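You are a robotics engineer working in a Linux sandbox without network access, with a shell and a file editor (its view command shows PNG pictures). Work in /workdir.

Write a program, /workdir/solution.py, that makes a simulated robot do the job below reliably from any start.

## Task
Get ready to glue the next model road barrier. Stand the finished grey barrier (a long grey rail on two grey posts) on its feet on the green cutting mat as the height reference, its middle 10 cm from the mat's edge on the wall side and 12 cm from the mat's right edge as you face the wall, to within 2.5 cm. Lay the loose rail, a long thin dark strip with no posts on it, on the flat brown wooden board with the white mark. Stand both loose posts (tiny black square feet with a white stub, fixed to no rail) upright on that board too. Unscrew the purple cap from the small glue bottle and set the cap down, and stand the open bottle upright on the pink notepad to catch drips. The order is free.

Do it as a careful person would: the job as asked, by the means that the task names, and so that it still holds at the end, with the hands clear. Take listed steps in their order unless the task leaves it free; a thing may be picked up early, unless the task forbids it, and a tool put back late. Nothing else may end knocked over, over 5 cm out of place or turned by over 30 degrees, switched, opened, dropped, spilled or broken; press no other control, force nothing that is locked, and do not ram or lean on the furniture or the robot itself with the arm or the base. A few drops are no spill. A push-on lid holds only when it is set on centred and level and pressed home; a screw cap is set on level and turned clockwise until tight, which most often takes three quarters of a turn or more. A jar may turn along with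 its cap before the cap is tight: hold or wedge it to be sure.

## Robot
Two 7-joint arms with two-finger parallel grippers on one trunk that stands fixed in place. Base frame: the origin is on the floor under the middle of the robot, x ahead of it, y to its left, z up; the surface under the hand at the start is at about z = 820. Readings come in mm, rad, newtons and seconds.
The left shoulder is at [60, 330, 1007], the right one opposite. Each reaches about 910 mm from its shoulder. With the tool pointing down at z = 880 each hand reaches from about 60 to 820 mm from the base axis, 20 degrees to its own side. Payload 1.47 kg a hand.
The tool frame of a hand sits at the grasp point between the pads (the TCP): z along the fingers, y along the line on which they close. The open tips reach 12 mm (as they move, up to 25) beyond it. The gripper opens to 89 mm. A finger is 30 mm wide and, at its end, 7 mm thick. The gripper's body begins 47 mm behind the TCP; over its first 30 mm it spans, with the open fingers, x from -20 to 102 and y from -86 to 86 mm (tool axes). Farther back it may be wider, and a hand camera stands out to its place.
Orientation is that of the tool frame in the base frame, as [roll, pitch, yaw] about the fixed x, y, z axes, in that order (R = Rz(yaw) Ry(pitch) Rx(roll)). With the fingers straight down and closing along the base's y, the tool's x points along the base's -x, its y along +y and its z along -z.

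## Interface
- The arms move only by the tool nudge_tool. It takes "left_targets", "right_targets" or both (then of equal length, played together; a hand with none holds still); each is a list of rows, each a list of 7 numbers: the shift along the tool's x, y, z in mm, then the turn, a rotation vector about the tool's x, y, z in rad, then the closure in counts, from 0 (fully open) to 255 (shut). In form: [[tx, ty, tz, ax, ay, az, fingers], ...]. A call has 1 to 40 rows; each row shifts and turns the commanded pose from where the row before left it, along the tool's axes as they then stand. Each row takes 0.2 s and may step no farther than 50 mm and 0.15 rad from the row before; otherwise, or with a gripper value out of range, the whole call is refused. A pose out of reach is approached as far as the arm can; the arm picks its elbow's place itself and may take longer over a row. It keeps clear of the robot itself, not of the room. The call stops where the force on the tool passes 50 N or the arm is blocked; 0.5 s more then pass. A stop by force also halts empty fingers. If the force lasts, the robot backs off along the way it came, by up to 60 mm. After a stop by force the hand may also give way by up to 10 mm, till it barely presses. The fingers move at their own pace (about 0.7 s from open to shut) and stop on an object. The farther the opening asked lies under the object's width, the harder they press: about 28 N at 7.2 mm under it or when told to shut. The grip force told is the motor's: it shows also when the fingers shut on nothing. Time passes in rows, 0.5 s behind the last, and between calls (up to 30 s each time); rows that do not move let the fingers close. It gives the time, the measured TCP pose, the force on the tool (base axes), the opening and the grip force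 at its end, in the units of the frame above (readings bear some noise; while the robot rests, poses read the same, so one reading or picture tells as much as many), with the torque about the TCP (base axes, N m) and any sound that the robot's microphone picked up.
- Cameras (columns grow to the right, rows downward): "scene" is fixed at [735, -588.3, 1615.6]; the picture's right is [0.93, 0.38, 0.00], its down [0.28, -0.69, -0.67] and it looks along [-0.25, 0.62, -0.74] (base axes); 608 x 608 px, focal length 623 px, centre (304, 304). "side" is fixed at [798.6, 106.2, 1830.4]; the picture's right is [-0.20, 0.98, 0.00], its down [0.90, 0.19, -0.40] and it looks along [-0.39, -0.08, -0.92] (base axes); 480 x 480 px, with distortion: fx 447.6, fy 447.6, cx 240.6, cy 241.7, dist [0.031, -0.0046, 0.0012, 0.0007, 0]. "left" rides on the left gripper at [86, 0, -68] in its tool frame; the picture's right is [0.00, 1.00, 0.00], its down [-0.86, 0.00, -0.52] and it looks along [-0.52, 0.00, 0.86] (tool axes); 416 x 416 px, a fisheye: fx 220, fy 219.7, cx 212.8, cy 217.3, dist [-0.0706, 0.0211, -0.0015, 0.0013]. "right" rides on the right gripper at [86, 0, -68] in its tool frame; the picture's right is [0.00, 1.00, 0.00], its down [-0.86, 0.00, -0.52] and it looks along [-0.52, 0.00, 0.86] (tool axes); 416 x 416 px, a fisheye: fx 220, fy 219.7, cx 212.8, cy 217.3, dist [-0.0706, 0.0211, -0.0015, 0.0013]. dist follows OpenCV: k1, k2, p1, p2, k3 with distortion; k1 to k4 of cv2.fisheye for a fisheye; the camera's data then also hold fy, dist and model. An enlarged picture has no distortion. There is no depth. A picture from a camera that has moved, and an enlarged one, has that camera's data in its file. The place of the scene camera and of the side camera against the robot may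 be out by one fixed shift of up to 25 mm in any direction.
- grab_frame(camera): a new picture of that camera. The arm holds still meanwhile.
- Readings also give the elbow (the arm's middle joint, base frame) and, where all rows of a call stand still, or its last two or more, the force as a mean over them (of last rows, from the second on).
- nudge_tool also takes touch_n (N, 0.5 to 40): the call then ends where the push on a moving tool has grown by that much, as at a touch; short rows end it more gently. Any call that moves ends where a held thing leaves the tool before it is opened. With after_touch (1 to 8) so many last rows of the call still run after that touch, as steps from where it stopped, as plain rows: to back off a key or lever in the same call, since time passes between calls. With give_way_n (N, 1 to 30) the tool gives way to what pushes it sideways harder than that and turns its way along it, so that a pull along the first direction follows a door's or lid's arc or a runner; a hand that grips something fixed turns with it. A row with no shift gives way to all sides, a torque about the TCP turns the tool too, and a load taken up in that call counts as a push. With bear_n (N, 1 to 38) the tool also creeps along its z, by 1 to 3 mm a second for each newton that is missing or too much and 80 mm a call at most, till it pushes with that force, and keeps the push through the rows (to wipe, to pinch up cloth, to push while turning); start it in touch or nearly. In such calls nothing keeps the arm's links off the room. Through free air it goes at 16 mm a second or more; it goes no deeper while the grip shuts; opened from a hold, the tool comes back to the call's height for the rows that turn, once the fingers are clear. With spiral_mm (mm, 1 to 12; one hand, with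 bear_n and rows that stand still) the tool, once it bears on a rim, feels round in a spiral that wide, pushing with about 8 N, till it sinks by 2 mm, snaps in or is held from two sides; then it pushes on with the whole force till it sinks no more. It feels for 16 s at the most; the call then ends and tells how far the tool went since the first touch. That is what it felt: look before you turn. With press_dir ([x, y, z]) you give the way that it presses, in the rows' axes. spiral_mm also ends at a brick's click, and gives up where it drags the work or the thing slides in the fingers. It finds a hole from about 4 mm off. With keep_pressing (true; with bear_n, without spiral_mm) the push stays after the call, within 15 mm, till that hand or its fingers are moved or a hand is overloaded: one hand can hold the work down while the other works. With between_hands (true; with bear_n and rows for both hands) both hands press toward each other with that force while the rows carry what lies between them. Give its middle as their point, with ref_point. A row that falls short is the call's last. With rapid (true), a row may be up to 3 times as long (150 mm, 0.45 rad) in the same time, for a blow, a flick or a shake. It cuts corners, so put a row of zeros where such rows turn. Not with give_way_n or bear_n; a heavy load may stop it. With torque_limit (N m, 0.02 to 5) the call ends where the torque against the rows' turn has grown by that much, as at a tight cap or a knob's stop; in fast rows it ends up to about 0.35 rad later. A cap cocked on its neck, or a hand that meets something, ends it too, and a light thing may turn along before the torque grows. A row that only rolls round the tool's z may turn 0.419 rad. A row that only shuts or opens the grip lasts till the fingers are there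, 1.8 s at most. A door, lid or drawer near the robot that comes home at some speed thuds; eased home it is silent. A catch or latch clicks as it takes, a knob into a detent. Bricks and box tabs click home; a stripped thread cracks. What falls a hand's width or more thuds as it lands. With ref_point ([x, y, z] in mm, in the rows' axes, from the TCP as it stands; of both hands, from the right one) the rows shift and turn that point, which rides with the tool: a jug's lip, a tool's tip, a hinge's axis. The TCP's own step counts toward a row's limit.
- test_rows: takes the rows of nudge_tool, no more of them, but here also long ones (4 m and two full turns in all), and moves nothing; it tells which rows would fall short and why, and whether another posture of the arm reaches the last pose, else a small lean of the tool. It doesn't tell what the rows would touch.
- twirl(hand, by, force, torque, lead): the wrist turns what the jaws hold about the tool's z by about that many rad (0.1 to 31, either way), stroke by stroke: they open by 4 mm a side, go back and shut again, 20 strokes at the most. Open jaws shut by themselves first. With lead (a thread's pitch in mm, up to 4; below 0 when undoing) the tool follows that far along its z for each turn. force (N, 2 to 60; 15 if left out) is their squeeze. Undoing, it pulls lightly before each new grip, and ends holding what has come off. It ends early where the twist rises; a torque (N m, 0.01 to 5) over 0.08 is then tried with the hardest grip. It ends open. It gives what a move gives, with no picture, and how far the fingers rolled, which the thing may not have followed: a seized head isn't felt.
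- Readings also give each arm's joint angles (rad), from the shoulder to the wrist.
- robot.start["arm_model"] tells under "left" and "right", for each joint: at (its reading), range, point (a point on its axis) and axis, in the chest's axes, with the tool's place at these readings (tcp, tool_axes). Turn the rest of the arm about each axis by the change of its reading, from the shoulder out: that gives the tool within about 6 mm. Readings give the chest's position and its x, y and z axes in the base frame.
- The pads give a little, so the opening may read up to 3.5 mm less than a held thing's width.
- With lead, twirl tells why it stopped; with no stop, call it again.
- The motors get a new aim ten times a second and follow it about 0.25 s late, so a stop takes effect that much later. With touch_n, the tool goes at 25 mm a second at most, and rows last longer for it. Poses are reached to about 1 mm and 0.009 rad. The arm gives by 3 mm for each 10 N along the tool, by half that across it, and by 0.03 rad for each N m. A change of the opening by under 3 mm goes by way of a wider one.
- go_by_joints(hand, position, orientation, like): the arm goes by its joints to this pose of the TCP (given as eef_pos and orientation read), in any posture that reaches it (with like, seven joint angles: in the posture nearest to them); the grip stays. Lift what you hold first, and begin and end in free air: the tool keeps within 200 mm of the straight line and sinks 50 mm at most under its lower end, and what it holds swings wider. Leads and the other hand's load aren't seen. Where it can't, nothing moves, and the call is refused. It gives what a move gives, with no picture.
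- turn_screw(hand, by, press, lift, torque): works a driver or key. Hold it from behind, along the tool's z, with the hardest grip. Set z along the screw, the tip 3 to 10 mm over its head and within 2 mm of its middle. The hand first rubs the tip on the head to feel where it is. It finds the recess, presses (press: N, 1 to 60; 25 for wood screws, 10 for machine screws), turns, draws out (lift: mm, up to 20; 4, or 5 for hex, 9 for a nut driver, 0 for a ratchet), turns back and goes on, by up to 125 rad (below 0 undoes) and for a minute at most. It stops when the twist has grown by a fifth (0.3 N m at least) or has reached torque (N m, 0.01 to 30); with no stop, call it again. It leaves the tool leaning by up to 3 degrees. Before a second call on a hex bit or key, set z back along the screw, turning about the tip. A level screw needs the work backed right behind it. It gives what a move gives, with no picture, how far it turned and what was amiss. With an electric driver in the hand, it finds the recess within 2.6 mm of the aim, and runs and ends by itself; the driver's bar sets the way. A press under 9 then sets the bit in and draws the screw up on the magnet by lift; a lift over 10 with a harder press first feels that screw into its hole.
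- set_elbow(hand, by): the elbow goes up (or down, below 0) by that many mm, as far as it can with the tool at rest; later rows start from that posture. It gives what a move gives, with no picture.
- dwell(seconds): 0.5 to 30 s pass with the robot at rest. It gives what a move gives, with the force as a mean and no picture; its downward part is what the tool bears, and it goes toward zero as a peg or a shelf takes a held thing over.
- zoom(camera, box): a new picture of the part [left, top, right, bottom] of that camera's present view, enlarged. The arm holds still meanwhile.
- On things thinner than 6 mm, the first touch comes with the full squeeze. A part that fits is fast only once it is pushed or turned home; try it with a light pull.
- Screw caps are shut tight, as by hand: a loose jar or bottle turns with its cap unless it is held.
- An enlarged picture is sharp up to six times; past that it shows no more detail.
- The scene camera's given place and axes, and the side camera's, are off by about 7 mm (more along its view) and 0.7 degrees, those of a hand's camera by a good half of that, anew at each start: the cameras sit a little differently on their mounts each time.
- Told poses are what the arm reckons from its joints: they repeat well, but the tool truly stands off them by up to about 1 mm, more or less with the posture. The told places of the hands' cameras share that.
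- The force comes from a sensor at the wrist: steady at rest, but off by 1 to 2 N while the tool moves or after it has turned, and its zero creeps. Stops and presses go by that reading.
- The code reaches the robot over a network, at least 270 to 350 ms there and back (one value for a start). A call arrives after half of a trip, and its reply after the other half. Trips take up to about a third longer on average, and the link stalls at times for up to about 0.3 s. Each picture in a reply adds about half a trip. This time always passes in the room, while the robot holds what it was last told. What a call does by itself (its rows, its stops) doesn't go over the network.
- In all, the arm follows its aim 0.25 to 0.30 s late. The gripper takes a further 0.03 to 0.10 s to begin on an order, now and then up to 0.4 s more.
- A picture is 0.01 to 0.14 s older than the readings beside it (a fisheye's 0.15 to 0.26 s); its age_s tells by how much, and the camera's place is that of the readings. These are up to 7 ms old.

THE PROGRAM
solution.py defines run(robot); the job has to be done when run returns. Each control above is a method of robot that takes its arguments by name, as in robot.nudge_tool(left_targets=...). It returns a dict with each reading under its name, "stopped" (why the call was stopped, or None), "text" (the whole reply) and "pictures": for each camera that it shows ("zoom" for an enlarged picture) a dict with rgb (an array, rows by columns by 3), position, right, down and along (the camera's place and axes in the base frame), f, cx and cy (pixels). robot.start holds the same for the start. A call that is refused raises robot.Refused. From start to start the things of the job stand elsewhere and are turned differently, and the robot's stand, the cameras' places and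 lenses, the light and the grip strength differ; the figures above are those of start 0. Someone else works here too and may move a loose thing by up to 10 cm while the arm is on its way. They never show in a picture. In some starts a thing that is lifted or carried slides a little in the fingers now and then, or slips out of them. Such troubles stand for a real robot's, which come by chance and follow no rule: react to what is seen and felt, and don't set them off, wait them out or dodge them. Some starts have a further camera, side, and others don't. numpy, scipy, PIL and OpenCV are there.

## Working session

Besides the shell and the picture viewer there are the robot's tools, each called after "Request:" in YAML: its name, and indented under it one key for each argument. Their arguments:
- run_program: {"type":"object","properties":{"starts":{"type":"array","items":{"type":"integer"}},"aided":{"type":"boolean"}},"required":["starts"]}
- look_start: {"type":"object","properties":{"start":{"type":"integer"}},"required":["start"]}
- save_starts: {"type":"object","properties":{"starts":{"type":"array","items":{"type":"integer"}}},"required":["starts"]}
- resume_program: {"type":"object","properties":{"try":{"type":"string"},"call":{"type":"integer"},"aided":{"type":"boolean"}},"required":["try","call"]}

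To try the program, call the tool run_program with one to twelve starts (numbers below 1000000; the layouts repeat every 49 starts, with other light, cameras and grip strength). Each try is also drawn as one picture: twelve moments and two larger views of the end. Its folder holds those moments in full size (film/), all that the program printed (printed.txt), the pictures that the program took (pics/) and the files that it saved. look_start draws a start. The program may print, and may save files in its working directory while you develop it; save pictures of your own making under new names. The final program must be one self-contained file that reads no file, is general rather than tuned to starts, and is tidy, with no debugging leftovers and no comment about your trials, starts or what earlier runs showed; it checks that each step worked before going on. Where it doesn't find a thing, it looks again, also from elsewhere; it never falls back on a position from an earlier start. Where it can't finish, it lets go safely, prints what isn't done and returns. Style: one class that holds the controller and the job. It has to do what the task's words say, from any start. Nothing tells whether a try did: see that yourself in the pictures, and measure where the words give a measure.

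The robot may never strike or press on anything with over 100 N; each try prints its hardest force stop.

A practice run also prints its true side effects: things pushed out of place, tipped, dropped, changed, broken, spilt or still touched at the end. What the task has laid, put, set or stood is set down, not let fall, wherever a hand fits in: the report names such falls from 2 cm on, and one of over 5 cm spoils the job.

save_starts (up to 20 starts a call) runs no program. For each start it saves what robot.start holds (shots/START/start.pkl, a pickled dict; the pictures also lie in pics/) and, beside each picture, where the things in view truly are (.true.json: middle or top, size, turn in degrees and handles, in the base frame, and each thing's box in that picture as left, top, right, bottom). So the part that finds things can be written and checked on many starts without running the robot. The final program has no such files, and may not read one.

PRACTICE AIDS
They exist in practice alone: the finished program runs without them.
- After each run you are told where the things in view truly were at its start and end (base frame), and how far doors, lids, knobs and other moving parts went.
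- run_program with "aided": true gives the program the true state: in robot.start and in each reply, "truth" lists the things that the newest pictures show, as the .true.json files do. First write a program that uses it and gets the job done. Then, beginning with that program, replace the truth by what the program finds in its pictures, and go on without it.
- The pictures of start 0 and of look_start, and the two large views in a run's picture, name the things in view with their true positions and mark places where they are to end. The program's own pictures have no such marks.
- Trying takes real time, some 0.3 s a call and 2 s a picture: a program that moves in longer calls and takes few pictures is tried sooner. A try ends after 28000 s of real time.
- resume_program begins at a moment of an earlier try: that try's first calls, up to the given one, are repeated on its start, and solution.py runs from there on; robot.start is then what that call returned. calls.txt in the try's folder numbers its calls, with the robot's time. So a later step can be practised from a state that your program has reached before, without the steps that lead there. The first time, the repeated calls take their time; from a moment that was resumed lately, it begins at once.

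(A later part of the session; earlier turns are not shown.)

View /workdir/my/sc0.png

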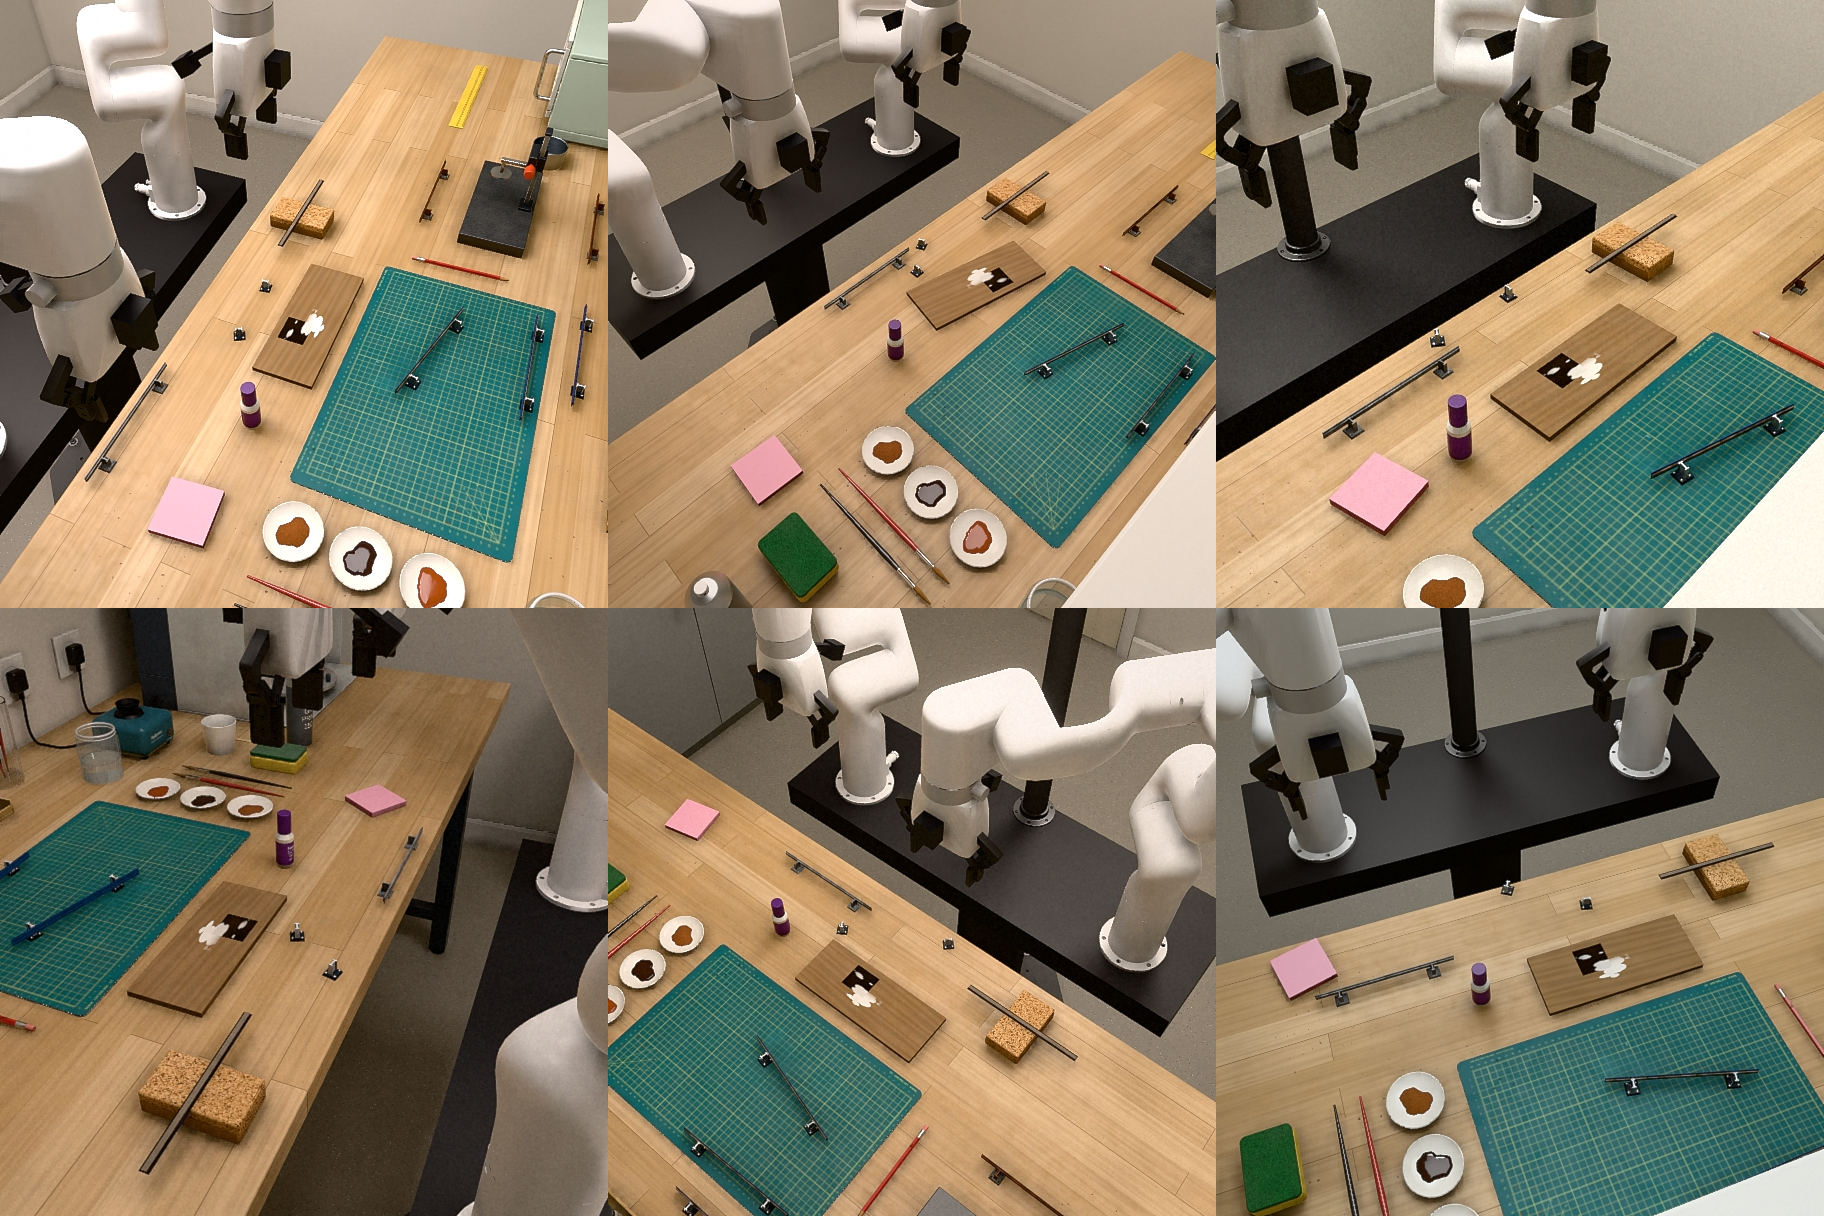

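View /workdir/my/sc6.png

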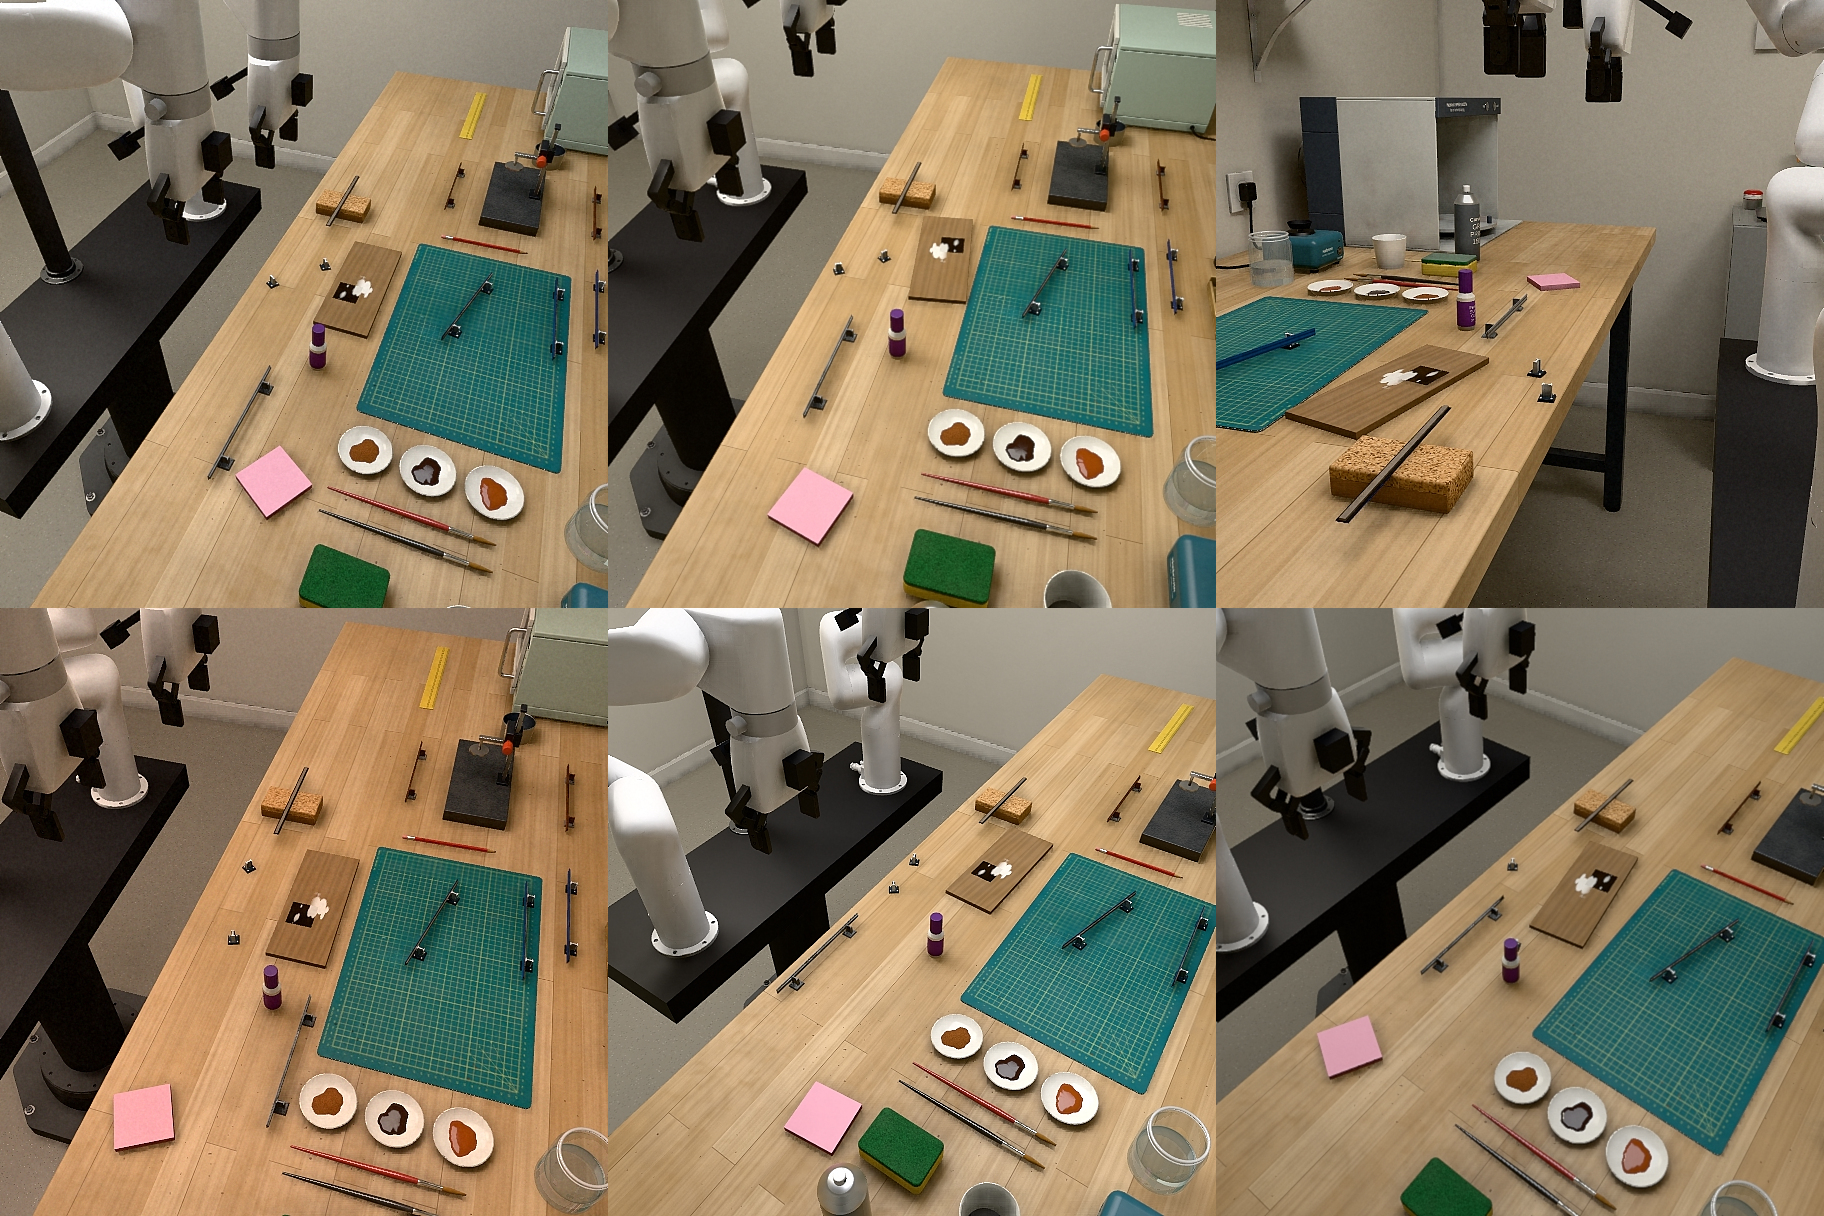

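View /workdir/my/sc12.png

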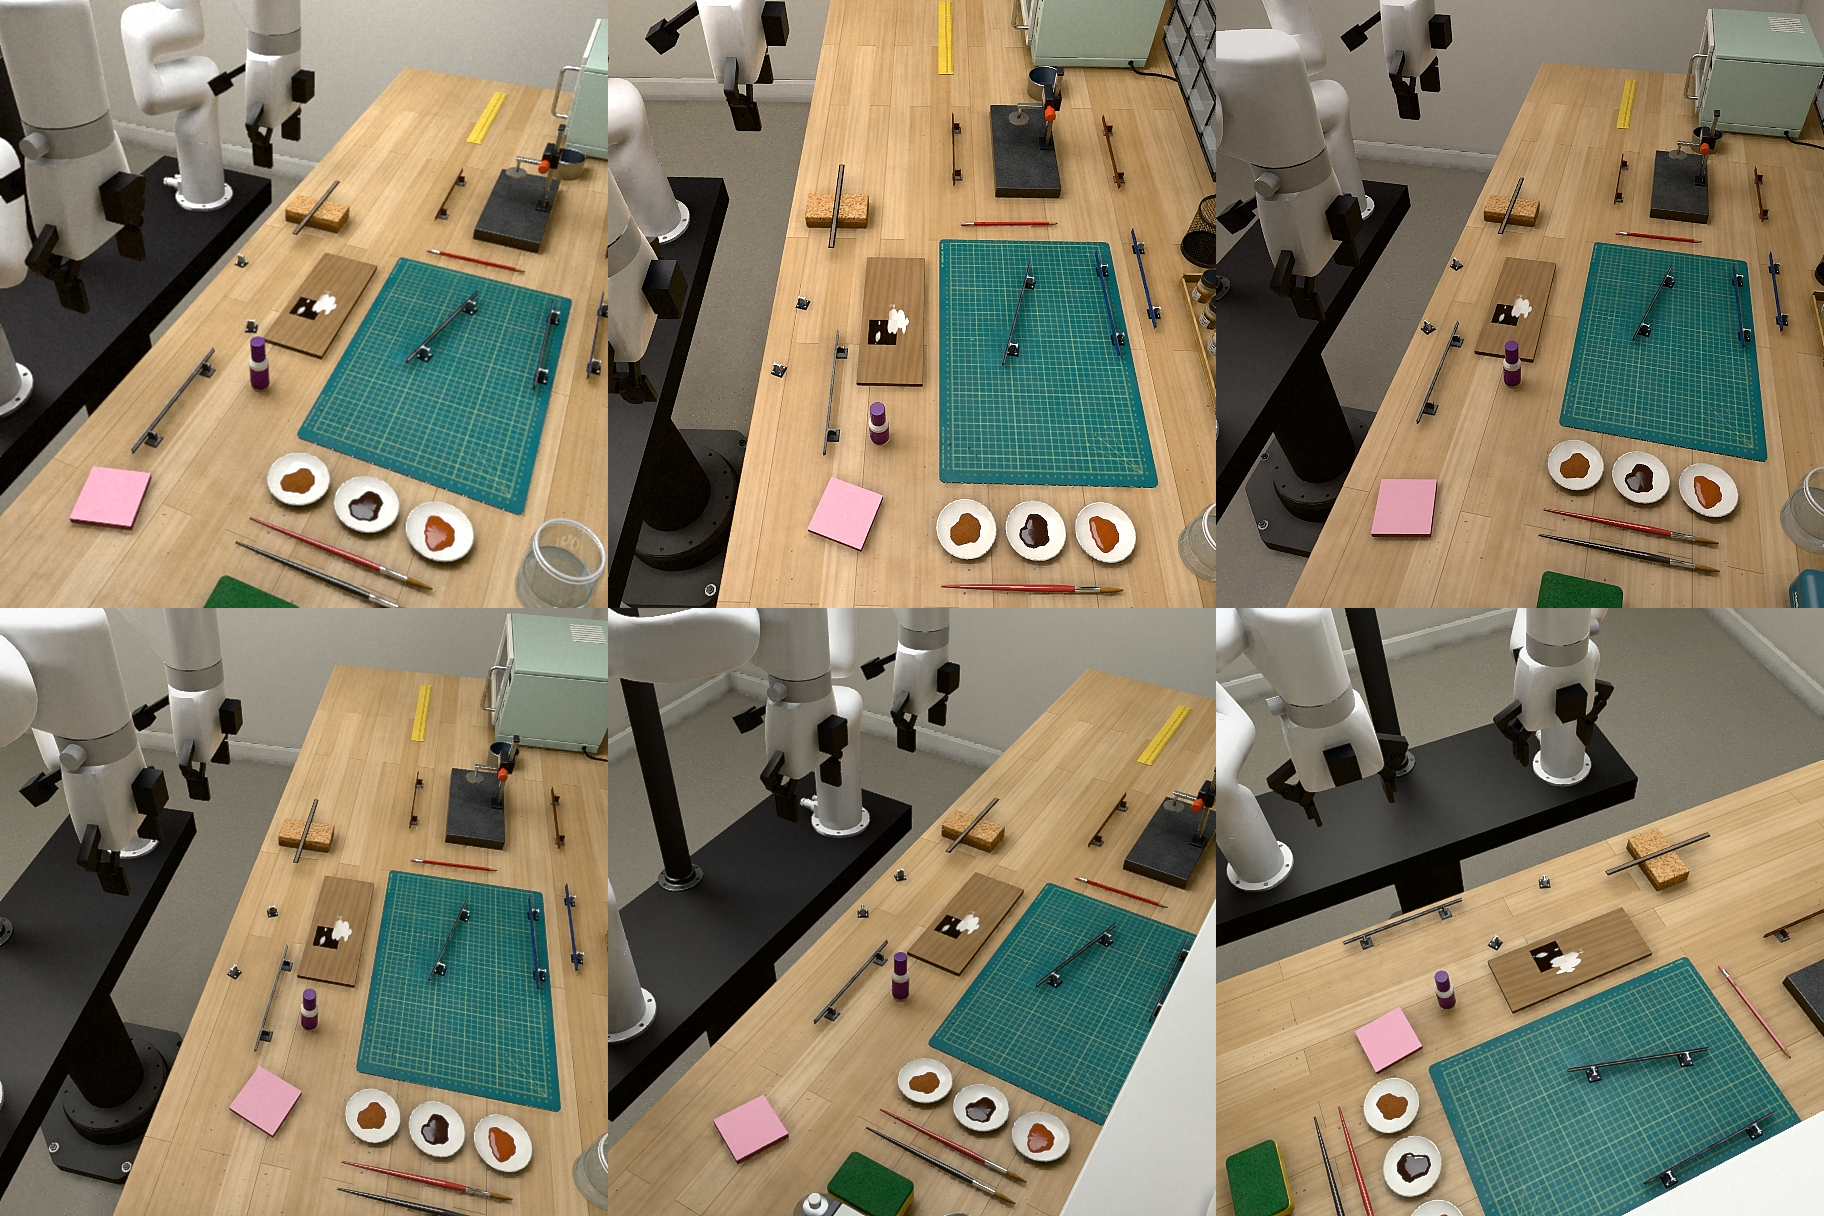

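```bash
cd /workdir; cat > base.py <<'E'
import numpy as np, pickle, cv2, time
from scipy.spatial.transform import Rotation as Rot
def down(yaw=0.0, tilt=0.0):
    """yaw: heading in degrees of tool -x; tilt>0 leans the fingers toward that heading."""
    return (Rot.from_euler('z',yaw,degrees=True)*Rot.from_euler('y',-tilt,degrees=True)).as_matrix()@np.diag([-1.,1,-1])
class B:
    def __init__(s,robot):
        s.r=robot; s.st=robot.start; s.g={h:(88.7-s.st[h+'_grip_width'])/88.7*255 for h in('left','right')}; s.g={h:float(np.clip(v,0,255)) for h,v in s.g.items()}; s.log=[]; s.truth={}
        s.upd(robot.start)
    def upd(s,o):
        if 'left_eef_pos' in o: s.st=o
        if 'truth' in o: s.truth=o['truth']
        return o
    def pose(s,h): return np.array(s.st[h+'_eef_pos']),Rot.from_euler('xyz',s.st[h+'_orientation']).as_matrix()
    def rows(s,h,way,g=None,step=45,rs=.14):
        p,R=s.pose(h); rows=[]
        if g is not None: s.g[h]=g
        for q,Q in way:
            q=p if q is None else np.array(q,float); Q=R if Q is None else Q
            rv=Rot.from_matrix(R.T@Q).as_rotvec(); n=int(max(1,np.ceil(np.linalg.norm(q-p)/step),np.ceil(np.linalg.norm(rv)/rs)))
            for i in range(n):
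                rows.append([*map(float,R.T@(q-p)/n),*map(float,rv/n),s.g[h]]); R=R@Rot.from_rotvec(rv/n).as_matrix()
            p=q
        return rows
    def go(s,h,p=None,R=None,g=None,step=45,rs=.14,way=None,**kw):
        rows=s.rows(h,way or [(p,R)],g,step,rs)
        for i in range(0,len(rows),40):
            o=s.upd(s.r.nudge_tool(**{h+'_targets':rows[i:i+40]},**kw))
            if o['stopped']: break
        if way: p,R=way[-1]
        print('go',h,None if p is None else np.round(p,1),'->',o[h+'_eef_pos'],'dR',None if R is None else np.round(Rot.from_matrix(s.pose(h)[1]@R.T).as_rotvec(),3),'F',o[h+'_ft_force'],'w',o[h+'_grip_width'],o[h+'_grasp_force'],'t',o['time_s'],o['stopped'])
        return o
    def grip(s,h,g,n=2):
        s.g[h]=g
        o=s.upd(s.r.nudge_tool(**{h+'_targets':[[0,0,0,0,0,0,g]]*n}))
        print('grip',h,g,o[h+'_eef_pos'],'F',o[h+'_ft_force'],'w',o[h+'_grip_width'],o[h+'_grasp_force'],'t',o['time_s'],o['stopped'])
        return o
    def pic(s,cam,box=None,tag=''):
        o=s.upd(s.r.grab_frame(camera=cam) if box is None else s.r.zoom(camera=cam,box=[int(b) for b in box]))
        p=o['pictures']['zoom' if box is not None else cam]
        s.log.append(dict(tag=tag,cam=cam,box=box,pic=p,st={k:v for k,v in s.st.items() if k!='pictures'}))
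        return p
    def save(s): pickle.dump(s.log,open('log.pkl','wb'))
def project(c,P):
    d=np.asarray(P,float)-c['position']; x,y,z=d@c['right'],d@c['down'],d@c['along']
    if c.get('model')=='fisheye':
        r=np.hypot(x,y); t=np.arctan2(r,z); k=c['dist']; s=t*(1+k[0]*t**2+k[1]*t**4+k[2]*t**6+k[3]*t**8)/np.maximum(r,1e-9)
    else: s=1/z
    return np.stack([c['cx']+c['f']*x*s,c['cy']+c.get('fy',c['f'])*y*s],-1)
def boxat(uv,h,n):
    u,v=np.clip(uv,h,n-h); return [u-h,v-h,u+h,v+h]
E
cat > e1.py <<'E'
def run(robot):
    b=B(robot); sc=robot.start['pictures']['scene']
    t=time.time()
    o=b.go('right',[300,-400,1100],down(0)); print(o['text'],list(o['pictures']),list(o),time.time()-t)
    # gripper seen square-on by the scene camera
    P=np.array([520,-60,1000.])
    for yaw in (22,112):
        for g in (0,190):
            b.go('left',P,down(yaw),g=g); b.grip('left',g)
            b.pic('scene',boxat(project(sc,P+[0,0,80]),130,608),f'grip{yaw}_{g}')
    b.go('left',[400,95,960],down(0),g=0)
    c=b.pic('left',None,'post'); t=time.time()
    z=b.pic('left',boxat(project(c,[386,95,829]),35,416),'postz'); print(time.time()-t,{k:(v if k!='rgb' else v.shape) for k,v in z.items()})
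    z=b.pic('left',[0,0,416,416],'full'); print({k:(v if k!='rgb' else v.shape) for k,v in z.items()})
    z=b.pic('left',[100,20,320,240],'half'); print({k:(v if k!='rgb' else v.shape) for k,v in z.items()})
    for g in (50,100,150,200,230,255): b.grip('left',g)
    b.pic('left',None,'shut')
    b.go('left',[400,280,990],down(0),g=0)
    c=b.pic('left',None,'rail'); b.pic('left',boxat(project(c,[380,190,852]),35,416),'railz')
    b.go('right',[380,-227,960],down(0))
    c=b.pic('right',None,'bar'); b.pic('right',boxat(project(c,[323,-160,829]),35,416),'barz'); b.pic('right',boxat(project(c,[480,-160,865]),50,416),'botz')
    for n,P in (('post',[386,95,829]),('post',[391,-20,829]),('bar',[323,-297,829]),('bot',[480,-160,865])):
        b.pic('scene',boxat(project(sc,P),40,608),n+'s')
    b.save()
E
cat base.py e1.py > solution.py
```

```text
(no output)
```

Request:
run_program:
  starts: [0]
  aided: true

```text
start 0: the program ran to its end; ended at 40 s after 36 calls; force stops 0; side effects: none; picture: runs/002_start0/film.png
truly, at the start (base frame, mm): grey model barrier middle [323.0, -227.0, 829.0], turned -90.0 degrees; cutting mat middle [715.0, 0.0, 821.0], turned -90.0 degrees; barrier rail middle [380.0, 280.0, 852.0], turned -90.0 degrees; diorama base board middle [490.0, 50.0, 824.0], turned -90.0 degrees; super glue bottle middle [480.0, -160.0, 862.0], turned -90.0 degrees; sticky notes middle [460.0, -316.0, 825.0], turned -84.0 degrees; barrier post middle [386.0, 95.0, 829.0], turned 98.0 degrees; barrier post middle [391.0, -20.0, 829.0], turned 118.0 degrees; super glue cap middle [480.0, -160.0, 892.0], turned -90.0 degrees; pigment dish middle [600.0, -290.0, 826.0], turned -90.0 degrees; sanding block middle [380.0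, 280.0, 835.0], turned 0.0 degrees; primer spray button middle [630.0, -585.0, 972.0], slid to -0.0 (shut 0.0, open 3.0); scouring sponge middle [630.0, -480.0, 836.0]; brown paint dish middle [690.0, -290.0, 826.0], turned -90.0 degrees; red paint brush middle [680.0, -360.0, 825.0], turned 0.0 degrees; black pigment brush middle [680.0, -395.0, 825.0], turned 0.0 degrees
truly, at the end (base frame, mm): grey model barrier middle [323.0, -227.0, 829.0], turned -90.0 degrees; cutting mat middle [715.0, 0.0, 821.0], turned -90.0 degrees; barrier rail middle [380.0, 280.0, 852.0], turned -90.0 degrees; diorama base board middle [490.0, 50.0, 824.0], turned -90.0 degrees; super glue bottle middle [480.0, -160.0, 862.0], turned -90.0 degrees; sticky notes middle [460.0, -316.0, 825.0], turned -84.0 degrees; barrier post middle [386.0, 95.0, 829.0], turned 98.0 degrees; barrier post middle [391.0, -20.0, 829.0], turned 118.0 degrees; super glue cap middle [480.0, -160.0, 892.0], turned -90.0 degrees; sanding block middle [380.0, 280.0, 835.0], turned 0.0 degrees; pigment dish middle [600.0, -290.0, 826.0], turned -90.0 degrees; rusty model barrier middle [600.0, 460.0, 829.0], turned -90.0 degrees; pencil middle [690.0, 265.0, 824.0], turned 2.0 degrees; brown paint dish middle [690.0, -290.0, 826.0], turned -90.0 degrees; red paint brush middle [680.0, -360.0, 825.0], turned 0.0 degrees; scouring sponge middle [630.0, -480.0, 836.0]
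truly, parts that move: primer spray button slides from 0 (shut) to 3 (open) mm: -0 at the start, -0 to -0 on the way, -0 at the end; height gauge head slides from 0 (shut) to 95 (open) mm: 60 at the start, 60 to 60 on the way, 60 at the end
 about the tool's z of", 'chest position', 'chest axes', 'truth', 'pictures'] 1.7361631393432617
go left [ 520.  -60. 1000.] -> [521.2, -59.9, 1001.0] dR [ 0.002 -0.003  0.004] F [0.3, 0.0, 0.4] w 88.7 0.3 t 3.7 None
grip left 0 [519.7, -59.4, 999.6] F [0.1, -0.1, 0.2] w 88.7 0.1 t 4.9 None
go left [ 520.  -60. 1000.] -> [520.3, -60.5, 1000.2] dR [-0.001  0.005  0.002] F [0.1, -0.2, -0.1] w 22.8 0.1 t 6.4 None
grip left 190 [520.4, -60.3, 1000.7] F [0.0, -0.2, 0.0] w 22.8 0.1 t 7.7 None
go left [ 520.  -60. 1000.] -> [520.8, -60.6, 998.9] dR [ 0.002  0.    -0.   ] F [0.6, -0.4, -0.4] w 88.7 0.0 t 11.5 None
grip left 0 [520.9, -60.4, 998.8] F [0.4, -0.6, -0.3] w 88.7 0.1 t 12.8 None
go left [ 520.  -60. 1000.] -> [519.4, -59.5, 1000.8] dR [-0.     0.001 -0.003] F [0.5, -0.2, 0.1] w 22.4 0.1 t 14.4 None
grip left 190 [519.3, -59.5, 1000.5] F [0.7, -0.5, -0.3] w 22.4 0.1 t 15.7 None
go left [400  95 960] -> [399.3, 94.3, 959.7] dR [ 0.004 -0.002 -0.004] F [0.0, -0.3, -0.1] w 88.7 0.1 t 19.8 None
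1.069932460784912 {'position': array([ 311.9,   95.5, 1027.7]), 'right': array([-7.0e-04,  1.0e+00,  2.8e-03]), 'down': array([ 0.8556, -0.0009,  0.5177]), 'along': array([ 0.5177,  0.0028, -0.8556]), 'f': 1219.9, 'cx': 218.8, 'cy': 450.8, 'age_s': 0.216, 'rgb': (416, 416, 3)}
{'position': array([ 311.9,   95.5, 1027.6]), 'right': array([-7.0e-04,  1.0e+00,  2.9e-03]), 'down': array([ 0.8556, -0.0009,  0.5176]), 'along': array([ 0.5176,  0.0029, -0.8556]), 'f': 97.0, 'cx': 207.8, 'cy': 207.8, 'age_s': 0.235, 'rgb': (416, 416, 3)}
{'position': array([ 311.9,   95.5, 1027.6]), 'right': array([-7.0e-04,  1.0e+00,  2.9e-03]), 'down': array([ 0.8556, -0.0009,  0.5176]), 'along': array([ 0.5176,  0.0029, -0.8556]), 'f': 224.9, 'cx': 215.3, 'cy': 383.4, 'age_s': 0.204, 'rgb': (416, 416, 3)}
grip left 50 [399.9, 94.3, 959.8] F [0.1, -0.2, 0.0] w 72.0 0.1 t 23.2 None
grip left 100 [399.9, 94.3, 959.8] F [0.1, -0.2, -0.1] w 54.0 0.1 t 24.7 None
grip left 150 [399.9, 94.3, 959.8] F [0.2, -0.2, 0.0] w 36.9 0.0 t 26.2 None
grip left 200 [399.9, 94.3, 959.8] F [0.0, -0.2, 0.0] w 18.8 0.0 t 27.7 None
grip left 230 [399.9, 94.3, 959.8] F [0.0, -0.3, 0.0] w 8.0 0.0 t 29.2 None
grip left 255 [399.9, 94.3, 959.8] F [0.2, -0.1, 0.0] w 0.0 22.4 t 30.7 None
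go left [400 280 990] -> [399.4, 280.9, 989.5] dR [-0.008  0.004  0.002] F [-0.1, -0.2, 0.0] w 88.7 0.2 t 33.2 None
go right [ 380 -227  960] -> [379.8, -226.6, 959.7] dR [-0.004  0.004  0.001] F [0.0, 0.0, -0.1] w 88.7 0.2 t 36.3 None
```

```bash
cd /workdir; ls -R runs | head -60; head -40 runs/002_start0/printed.txt | cut -c1-900; head -5 runs/002_start0/calls.txt | cut -c1-300; cat > mont.py <<'E'
import pickle,sys,cv2,numpy as np
def mont(ims,out,cols=4,size=None,tags=None):
    size=size or ims[0].shape[0]
    ims=[cv2.resize(np.ascontiguousarray(i),(size,size),interpolation=cv2.INTER_AREA if i.shape[0]>size else cv2.INTER_CUBIC) for i in ims]
    for i,t in zip(ims,tags or []): cv2.putText(i,str(t),(3,14),0,.45,(255,255,0),1)
    while len(ims)%cols: ims.append(ims[0]*0)
    cv2.imwrite(out,np.vstack([np.hstack(ims[i:i+cols]) for i in range(0,len(ims),cols)])[...,::-1])
if __name__=='__main__':
    L=pickle.load(open(sys.argv[1]+'/log.pkl','rb'))[int(sys.argv[2]):int(sys.argv[3])]
    mont([l['pic']['rgb'] for l in L],sys.argv[4],int(sys.argv[5]),int(sys.argv[6]),[l['tag'] for l in L])
E
python mont.py runs/002_start0 0 4 my/a.png 2 608;python mont.py runs/002_start0 4 20 my/b.png 4 416
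```

```text
runs:
002_start0

runs/002_start0:
calls.txt
film
film.png
log.pkl
pics
printed.txt
solution.py

runs/002_start0/film:
00_0s.png
01_5s.png
02_5s.png
03_12s.png
04_20s.png
05_20s.png
06_26s.png
07_26s.png
08_33s.png
09_38s.png
10_38s.png
11_40s.png

runs/002_start0/pics:
000_left.json
000_left.png
000_right.json
000_right.png
000_scene.json
000_scene.png
000_side.json
000_side.png
004_zoom.json
004_zoom.png
008_zoom.json
008_zoom.png
012_zoom.json
012_zoom.png
015_zoom.json
015_zoom.png
018_left.json
018_left.png
019_zoom.json
019_zoom.png
020_zoom.json
020_zoom.png
021_zoom.json
021_zoom.png
029_left.json
029_left.png
032_left.json
032_left.png
033_zoom.json
033_zoom.png
035_right.json
035_right.png
036_zoom.json
go right [ 300 -400 1100] -> [299.4, -400.5, 1099.3] dR [ 0.002 -0.004 -0.   ] F [0.0, 0.0, -0.1] w 88.7 0.0 t 1.6 None
time_s: 1.6
left_eef_pos: [376.8, 106.1, 1125.0]
left_orientation: [-3.141, 0.0, -3.142]
left_ft_force: [0.1, -0.1, 0.1]
left_torque: [0.02, 0.01, 0.01]
left_grip_width: 88.7
left_grasp_force: 0.0
left_joint angles: [0.993, -0.304, -0.305, 1.881, -0.089, 1.552, -2.44]
left_elbow: [51.8, 372.0, 1302.0]
right_eef_pos: [299.4, -400.5, 1099.3]
right_orientation: [3.14, 0.004, -3.142]
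right_ft_force: [0.0, 0.0, -0.1]
right_torque: [-0.01, 0.0, 0.0]
right_grip_width: 88.7
right_grasp_force: 0.0
right_joint angles: [1.087, -1.187, -0.595, 2.231, -0.595, 1.953, -2.552]
right_elbow: [-32.8, -570.0, 1156.9]
right joints allow a turn about the tool's z of: [6.283, -1.396]
chest position: [-0.1, -0.1, 1007.1]
chest axes: [[1.0, -0.0001, 0.0], [0.0001, 1.0, 0.0], [0.0, 0.0, 1.0]] [] ['stopped', 'text', 'time_s', 'left_eef_pos', 'left_orientation', 'left_ft_force', 'left_torque', 'left_grip_width', 'left_grasp_force', 'left_joint angles', 'left_elbow', 'right_eef_pos', 'right_orientation', 'right_ft_force', 'right_torque', 'right_grip_width', 'right_grasp_force', 'right_joint angles', 'right_elbow', "right joints allow a turn about the tool's z of", 'chest position', 'chest axes', 'truth', 'pictures'] 1.7361631393432617
go left [ 520.  -60. 1000.] -> [521.2, -59.9, 1001.0] dR [ 0.002 -0.003  0.004] F [0.3, 0.0, 0.4] w 88.7 0.3 t 3.7 None
grip left 0 [519.7, -59.4, 999.6] F [0.1, -0.1, 0.2] w 88.7 0.1 t 4.9 None
go left [ 520.  -60. 1000.] -> [520.3, -60.5, 1000.2] dR [-0.001  0.005  0.002] F [0.1, -0.2, -0.1] w 22.8 0.1 t 6.4 None
grip left 190 [520.4, -60.3, 1000.7] F [0.0, -0.2, 0.0] w 22.8 0.1 t 7.7 None
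go left [ 520.  -60. 1000.] -> [520.8, -60.6, 998.9] dR [ 0.002  0.    -0.   ] F [0.6, -0.4, -0.4] w 88.7 0.0 t 11.5 None
grip left 0 [520.9, -60.4, 998.8] F [0.4, -0.6, -0.3] w 88.7 0.1 t 12.8 None
go left [ 520.  -60. 1000.] -> [519.4, -59.5, 1000.8] dR [-0.     0.001 -0.003] F [0.5, -0.2, 0.1] w 22.4 0.1 t 14.4 None
grip left 190 [519.3, -59.5, 1000.5] F [0.7, -0.5, -0.3] w 22.4 0.1 t 15.7 None
go left [400  95 960] -> [399.3, 94.3, 959.7] dR [ 0.004 -0.002 -0.004] F [0.0, -0.3, -0.1] w 88.7 0.1 t 19.8 None
1.069932460784912 {'position': array([ 311.9,   95.5, 1027.7]), 'right': array([-7.0e-04,  1.0e+00,  2.8e-03]), 'down': array([ 0.8556, -0.0009,  0.5177]), 'along': array([ 0.5177,  0.0028, -0.8556]), 'f': 1219.9, 'cx': 218.8, 'cy': 450.8, 'age_s': 0.216, 'rgb': (416, 416, 3)}
{'position': array([ 311.9,   95.5, 1027.6]), 'right': array([-7.0e-04,  1.0e+00,  2.9e-03]), 'down': array([ 0.8556, -0.0009,  0.5176]), 'along': array([ 0.5176,  0.0029, -0.8556]), 'f': 97.0, 'cx': 207.8, 'cy': 207.8, 'age_s': 0.235, 'rgb': (416, 416, 3)}
{'position': array([ 311.9,   95.5, 1027.6]), 'right': array([-7.0e-04,  1.0e+00,  2.9e-03]), 'down': array([ 0.8556, -0.0009,  0.5176]), 'along': array([ 0.5176,  0.0029, -0.8556]), 'f': 224.9, 'cx': 215.3, 'cy': 383.4, 'age_s': 0.204, 'rgb': (416, 416, 3)}
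grip left 50 [399.9, 94.3, 959.8] F [0.1, -0.2, 0.0] w 72.0 0.1 t 23.2 None
grip left 100 [399.9, 94.3, 959.8] F [0.1, -0.2, -0.1] w 54.0 0.1 t 24.7 None
grip left 150 [399.9, 94.3, 959.8] F [0.2, -0.2, 0.0] w 36.9 0.0 t 26.2 None
grip left 200 [399.9, 94.3, 959.8] F [0.0, -0.2, 0.0] w 18.8 0.0 t 27.7 None
grip left 230 [399.9, 94.3, 959.8] F [0.0, -0.3, 0.0] w 8.0 0.0 t 29.2 None
grip left 255 [399.9, 94.3, 959.8] F [0.2, -0.1, 0.0] w 0.0 22.4 t 30.7 None
go left [400 280 990] -> [399.4, 280.9, 989.5] dR [-0.008  0.004  0.002] F [-0.1, -0.2, 0.0] w 88.7 0.2 t 33.2 None
1 1.6 s nudge_tool
2 3.7 s nudge_tool
3 4.9 s nudge_tool
4 5.2 s zoom
5 6.4 s nudge_tool
```

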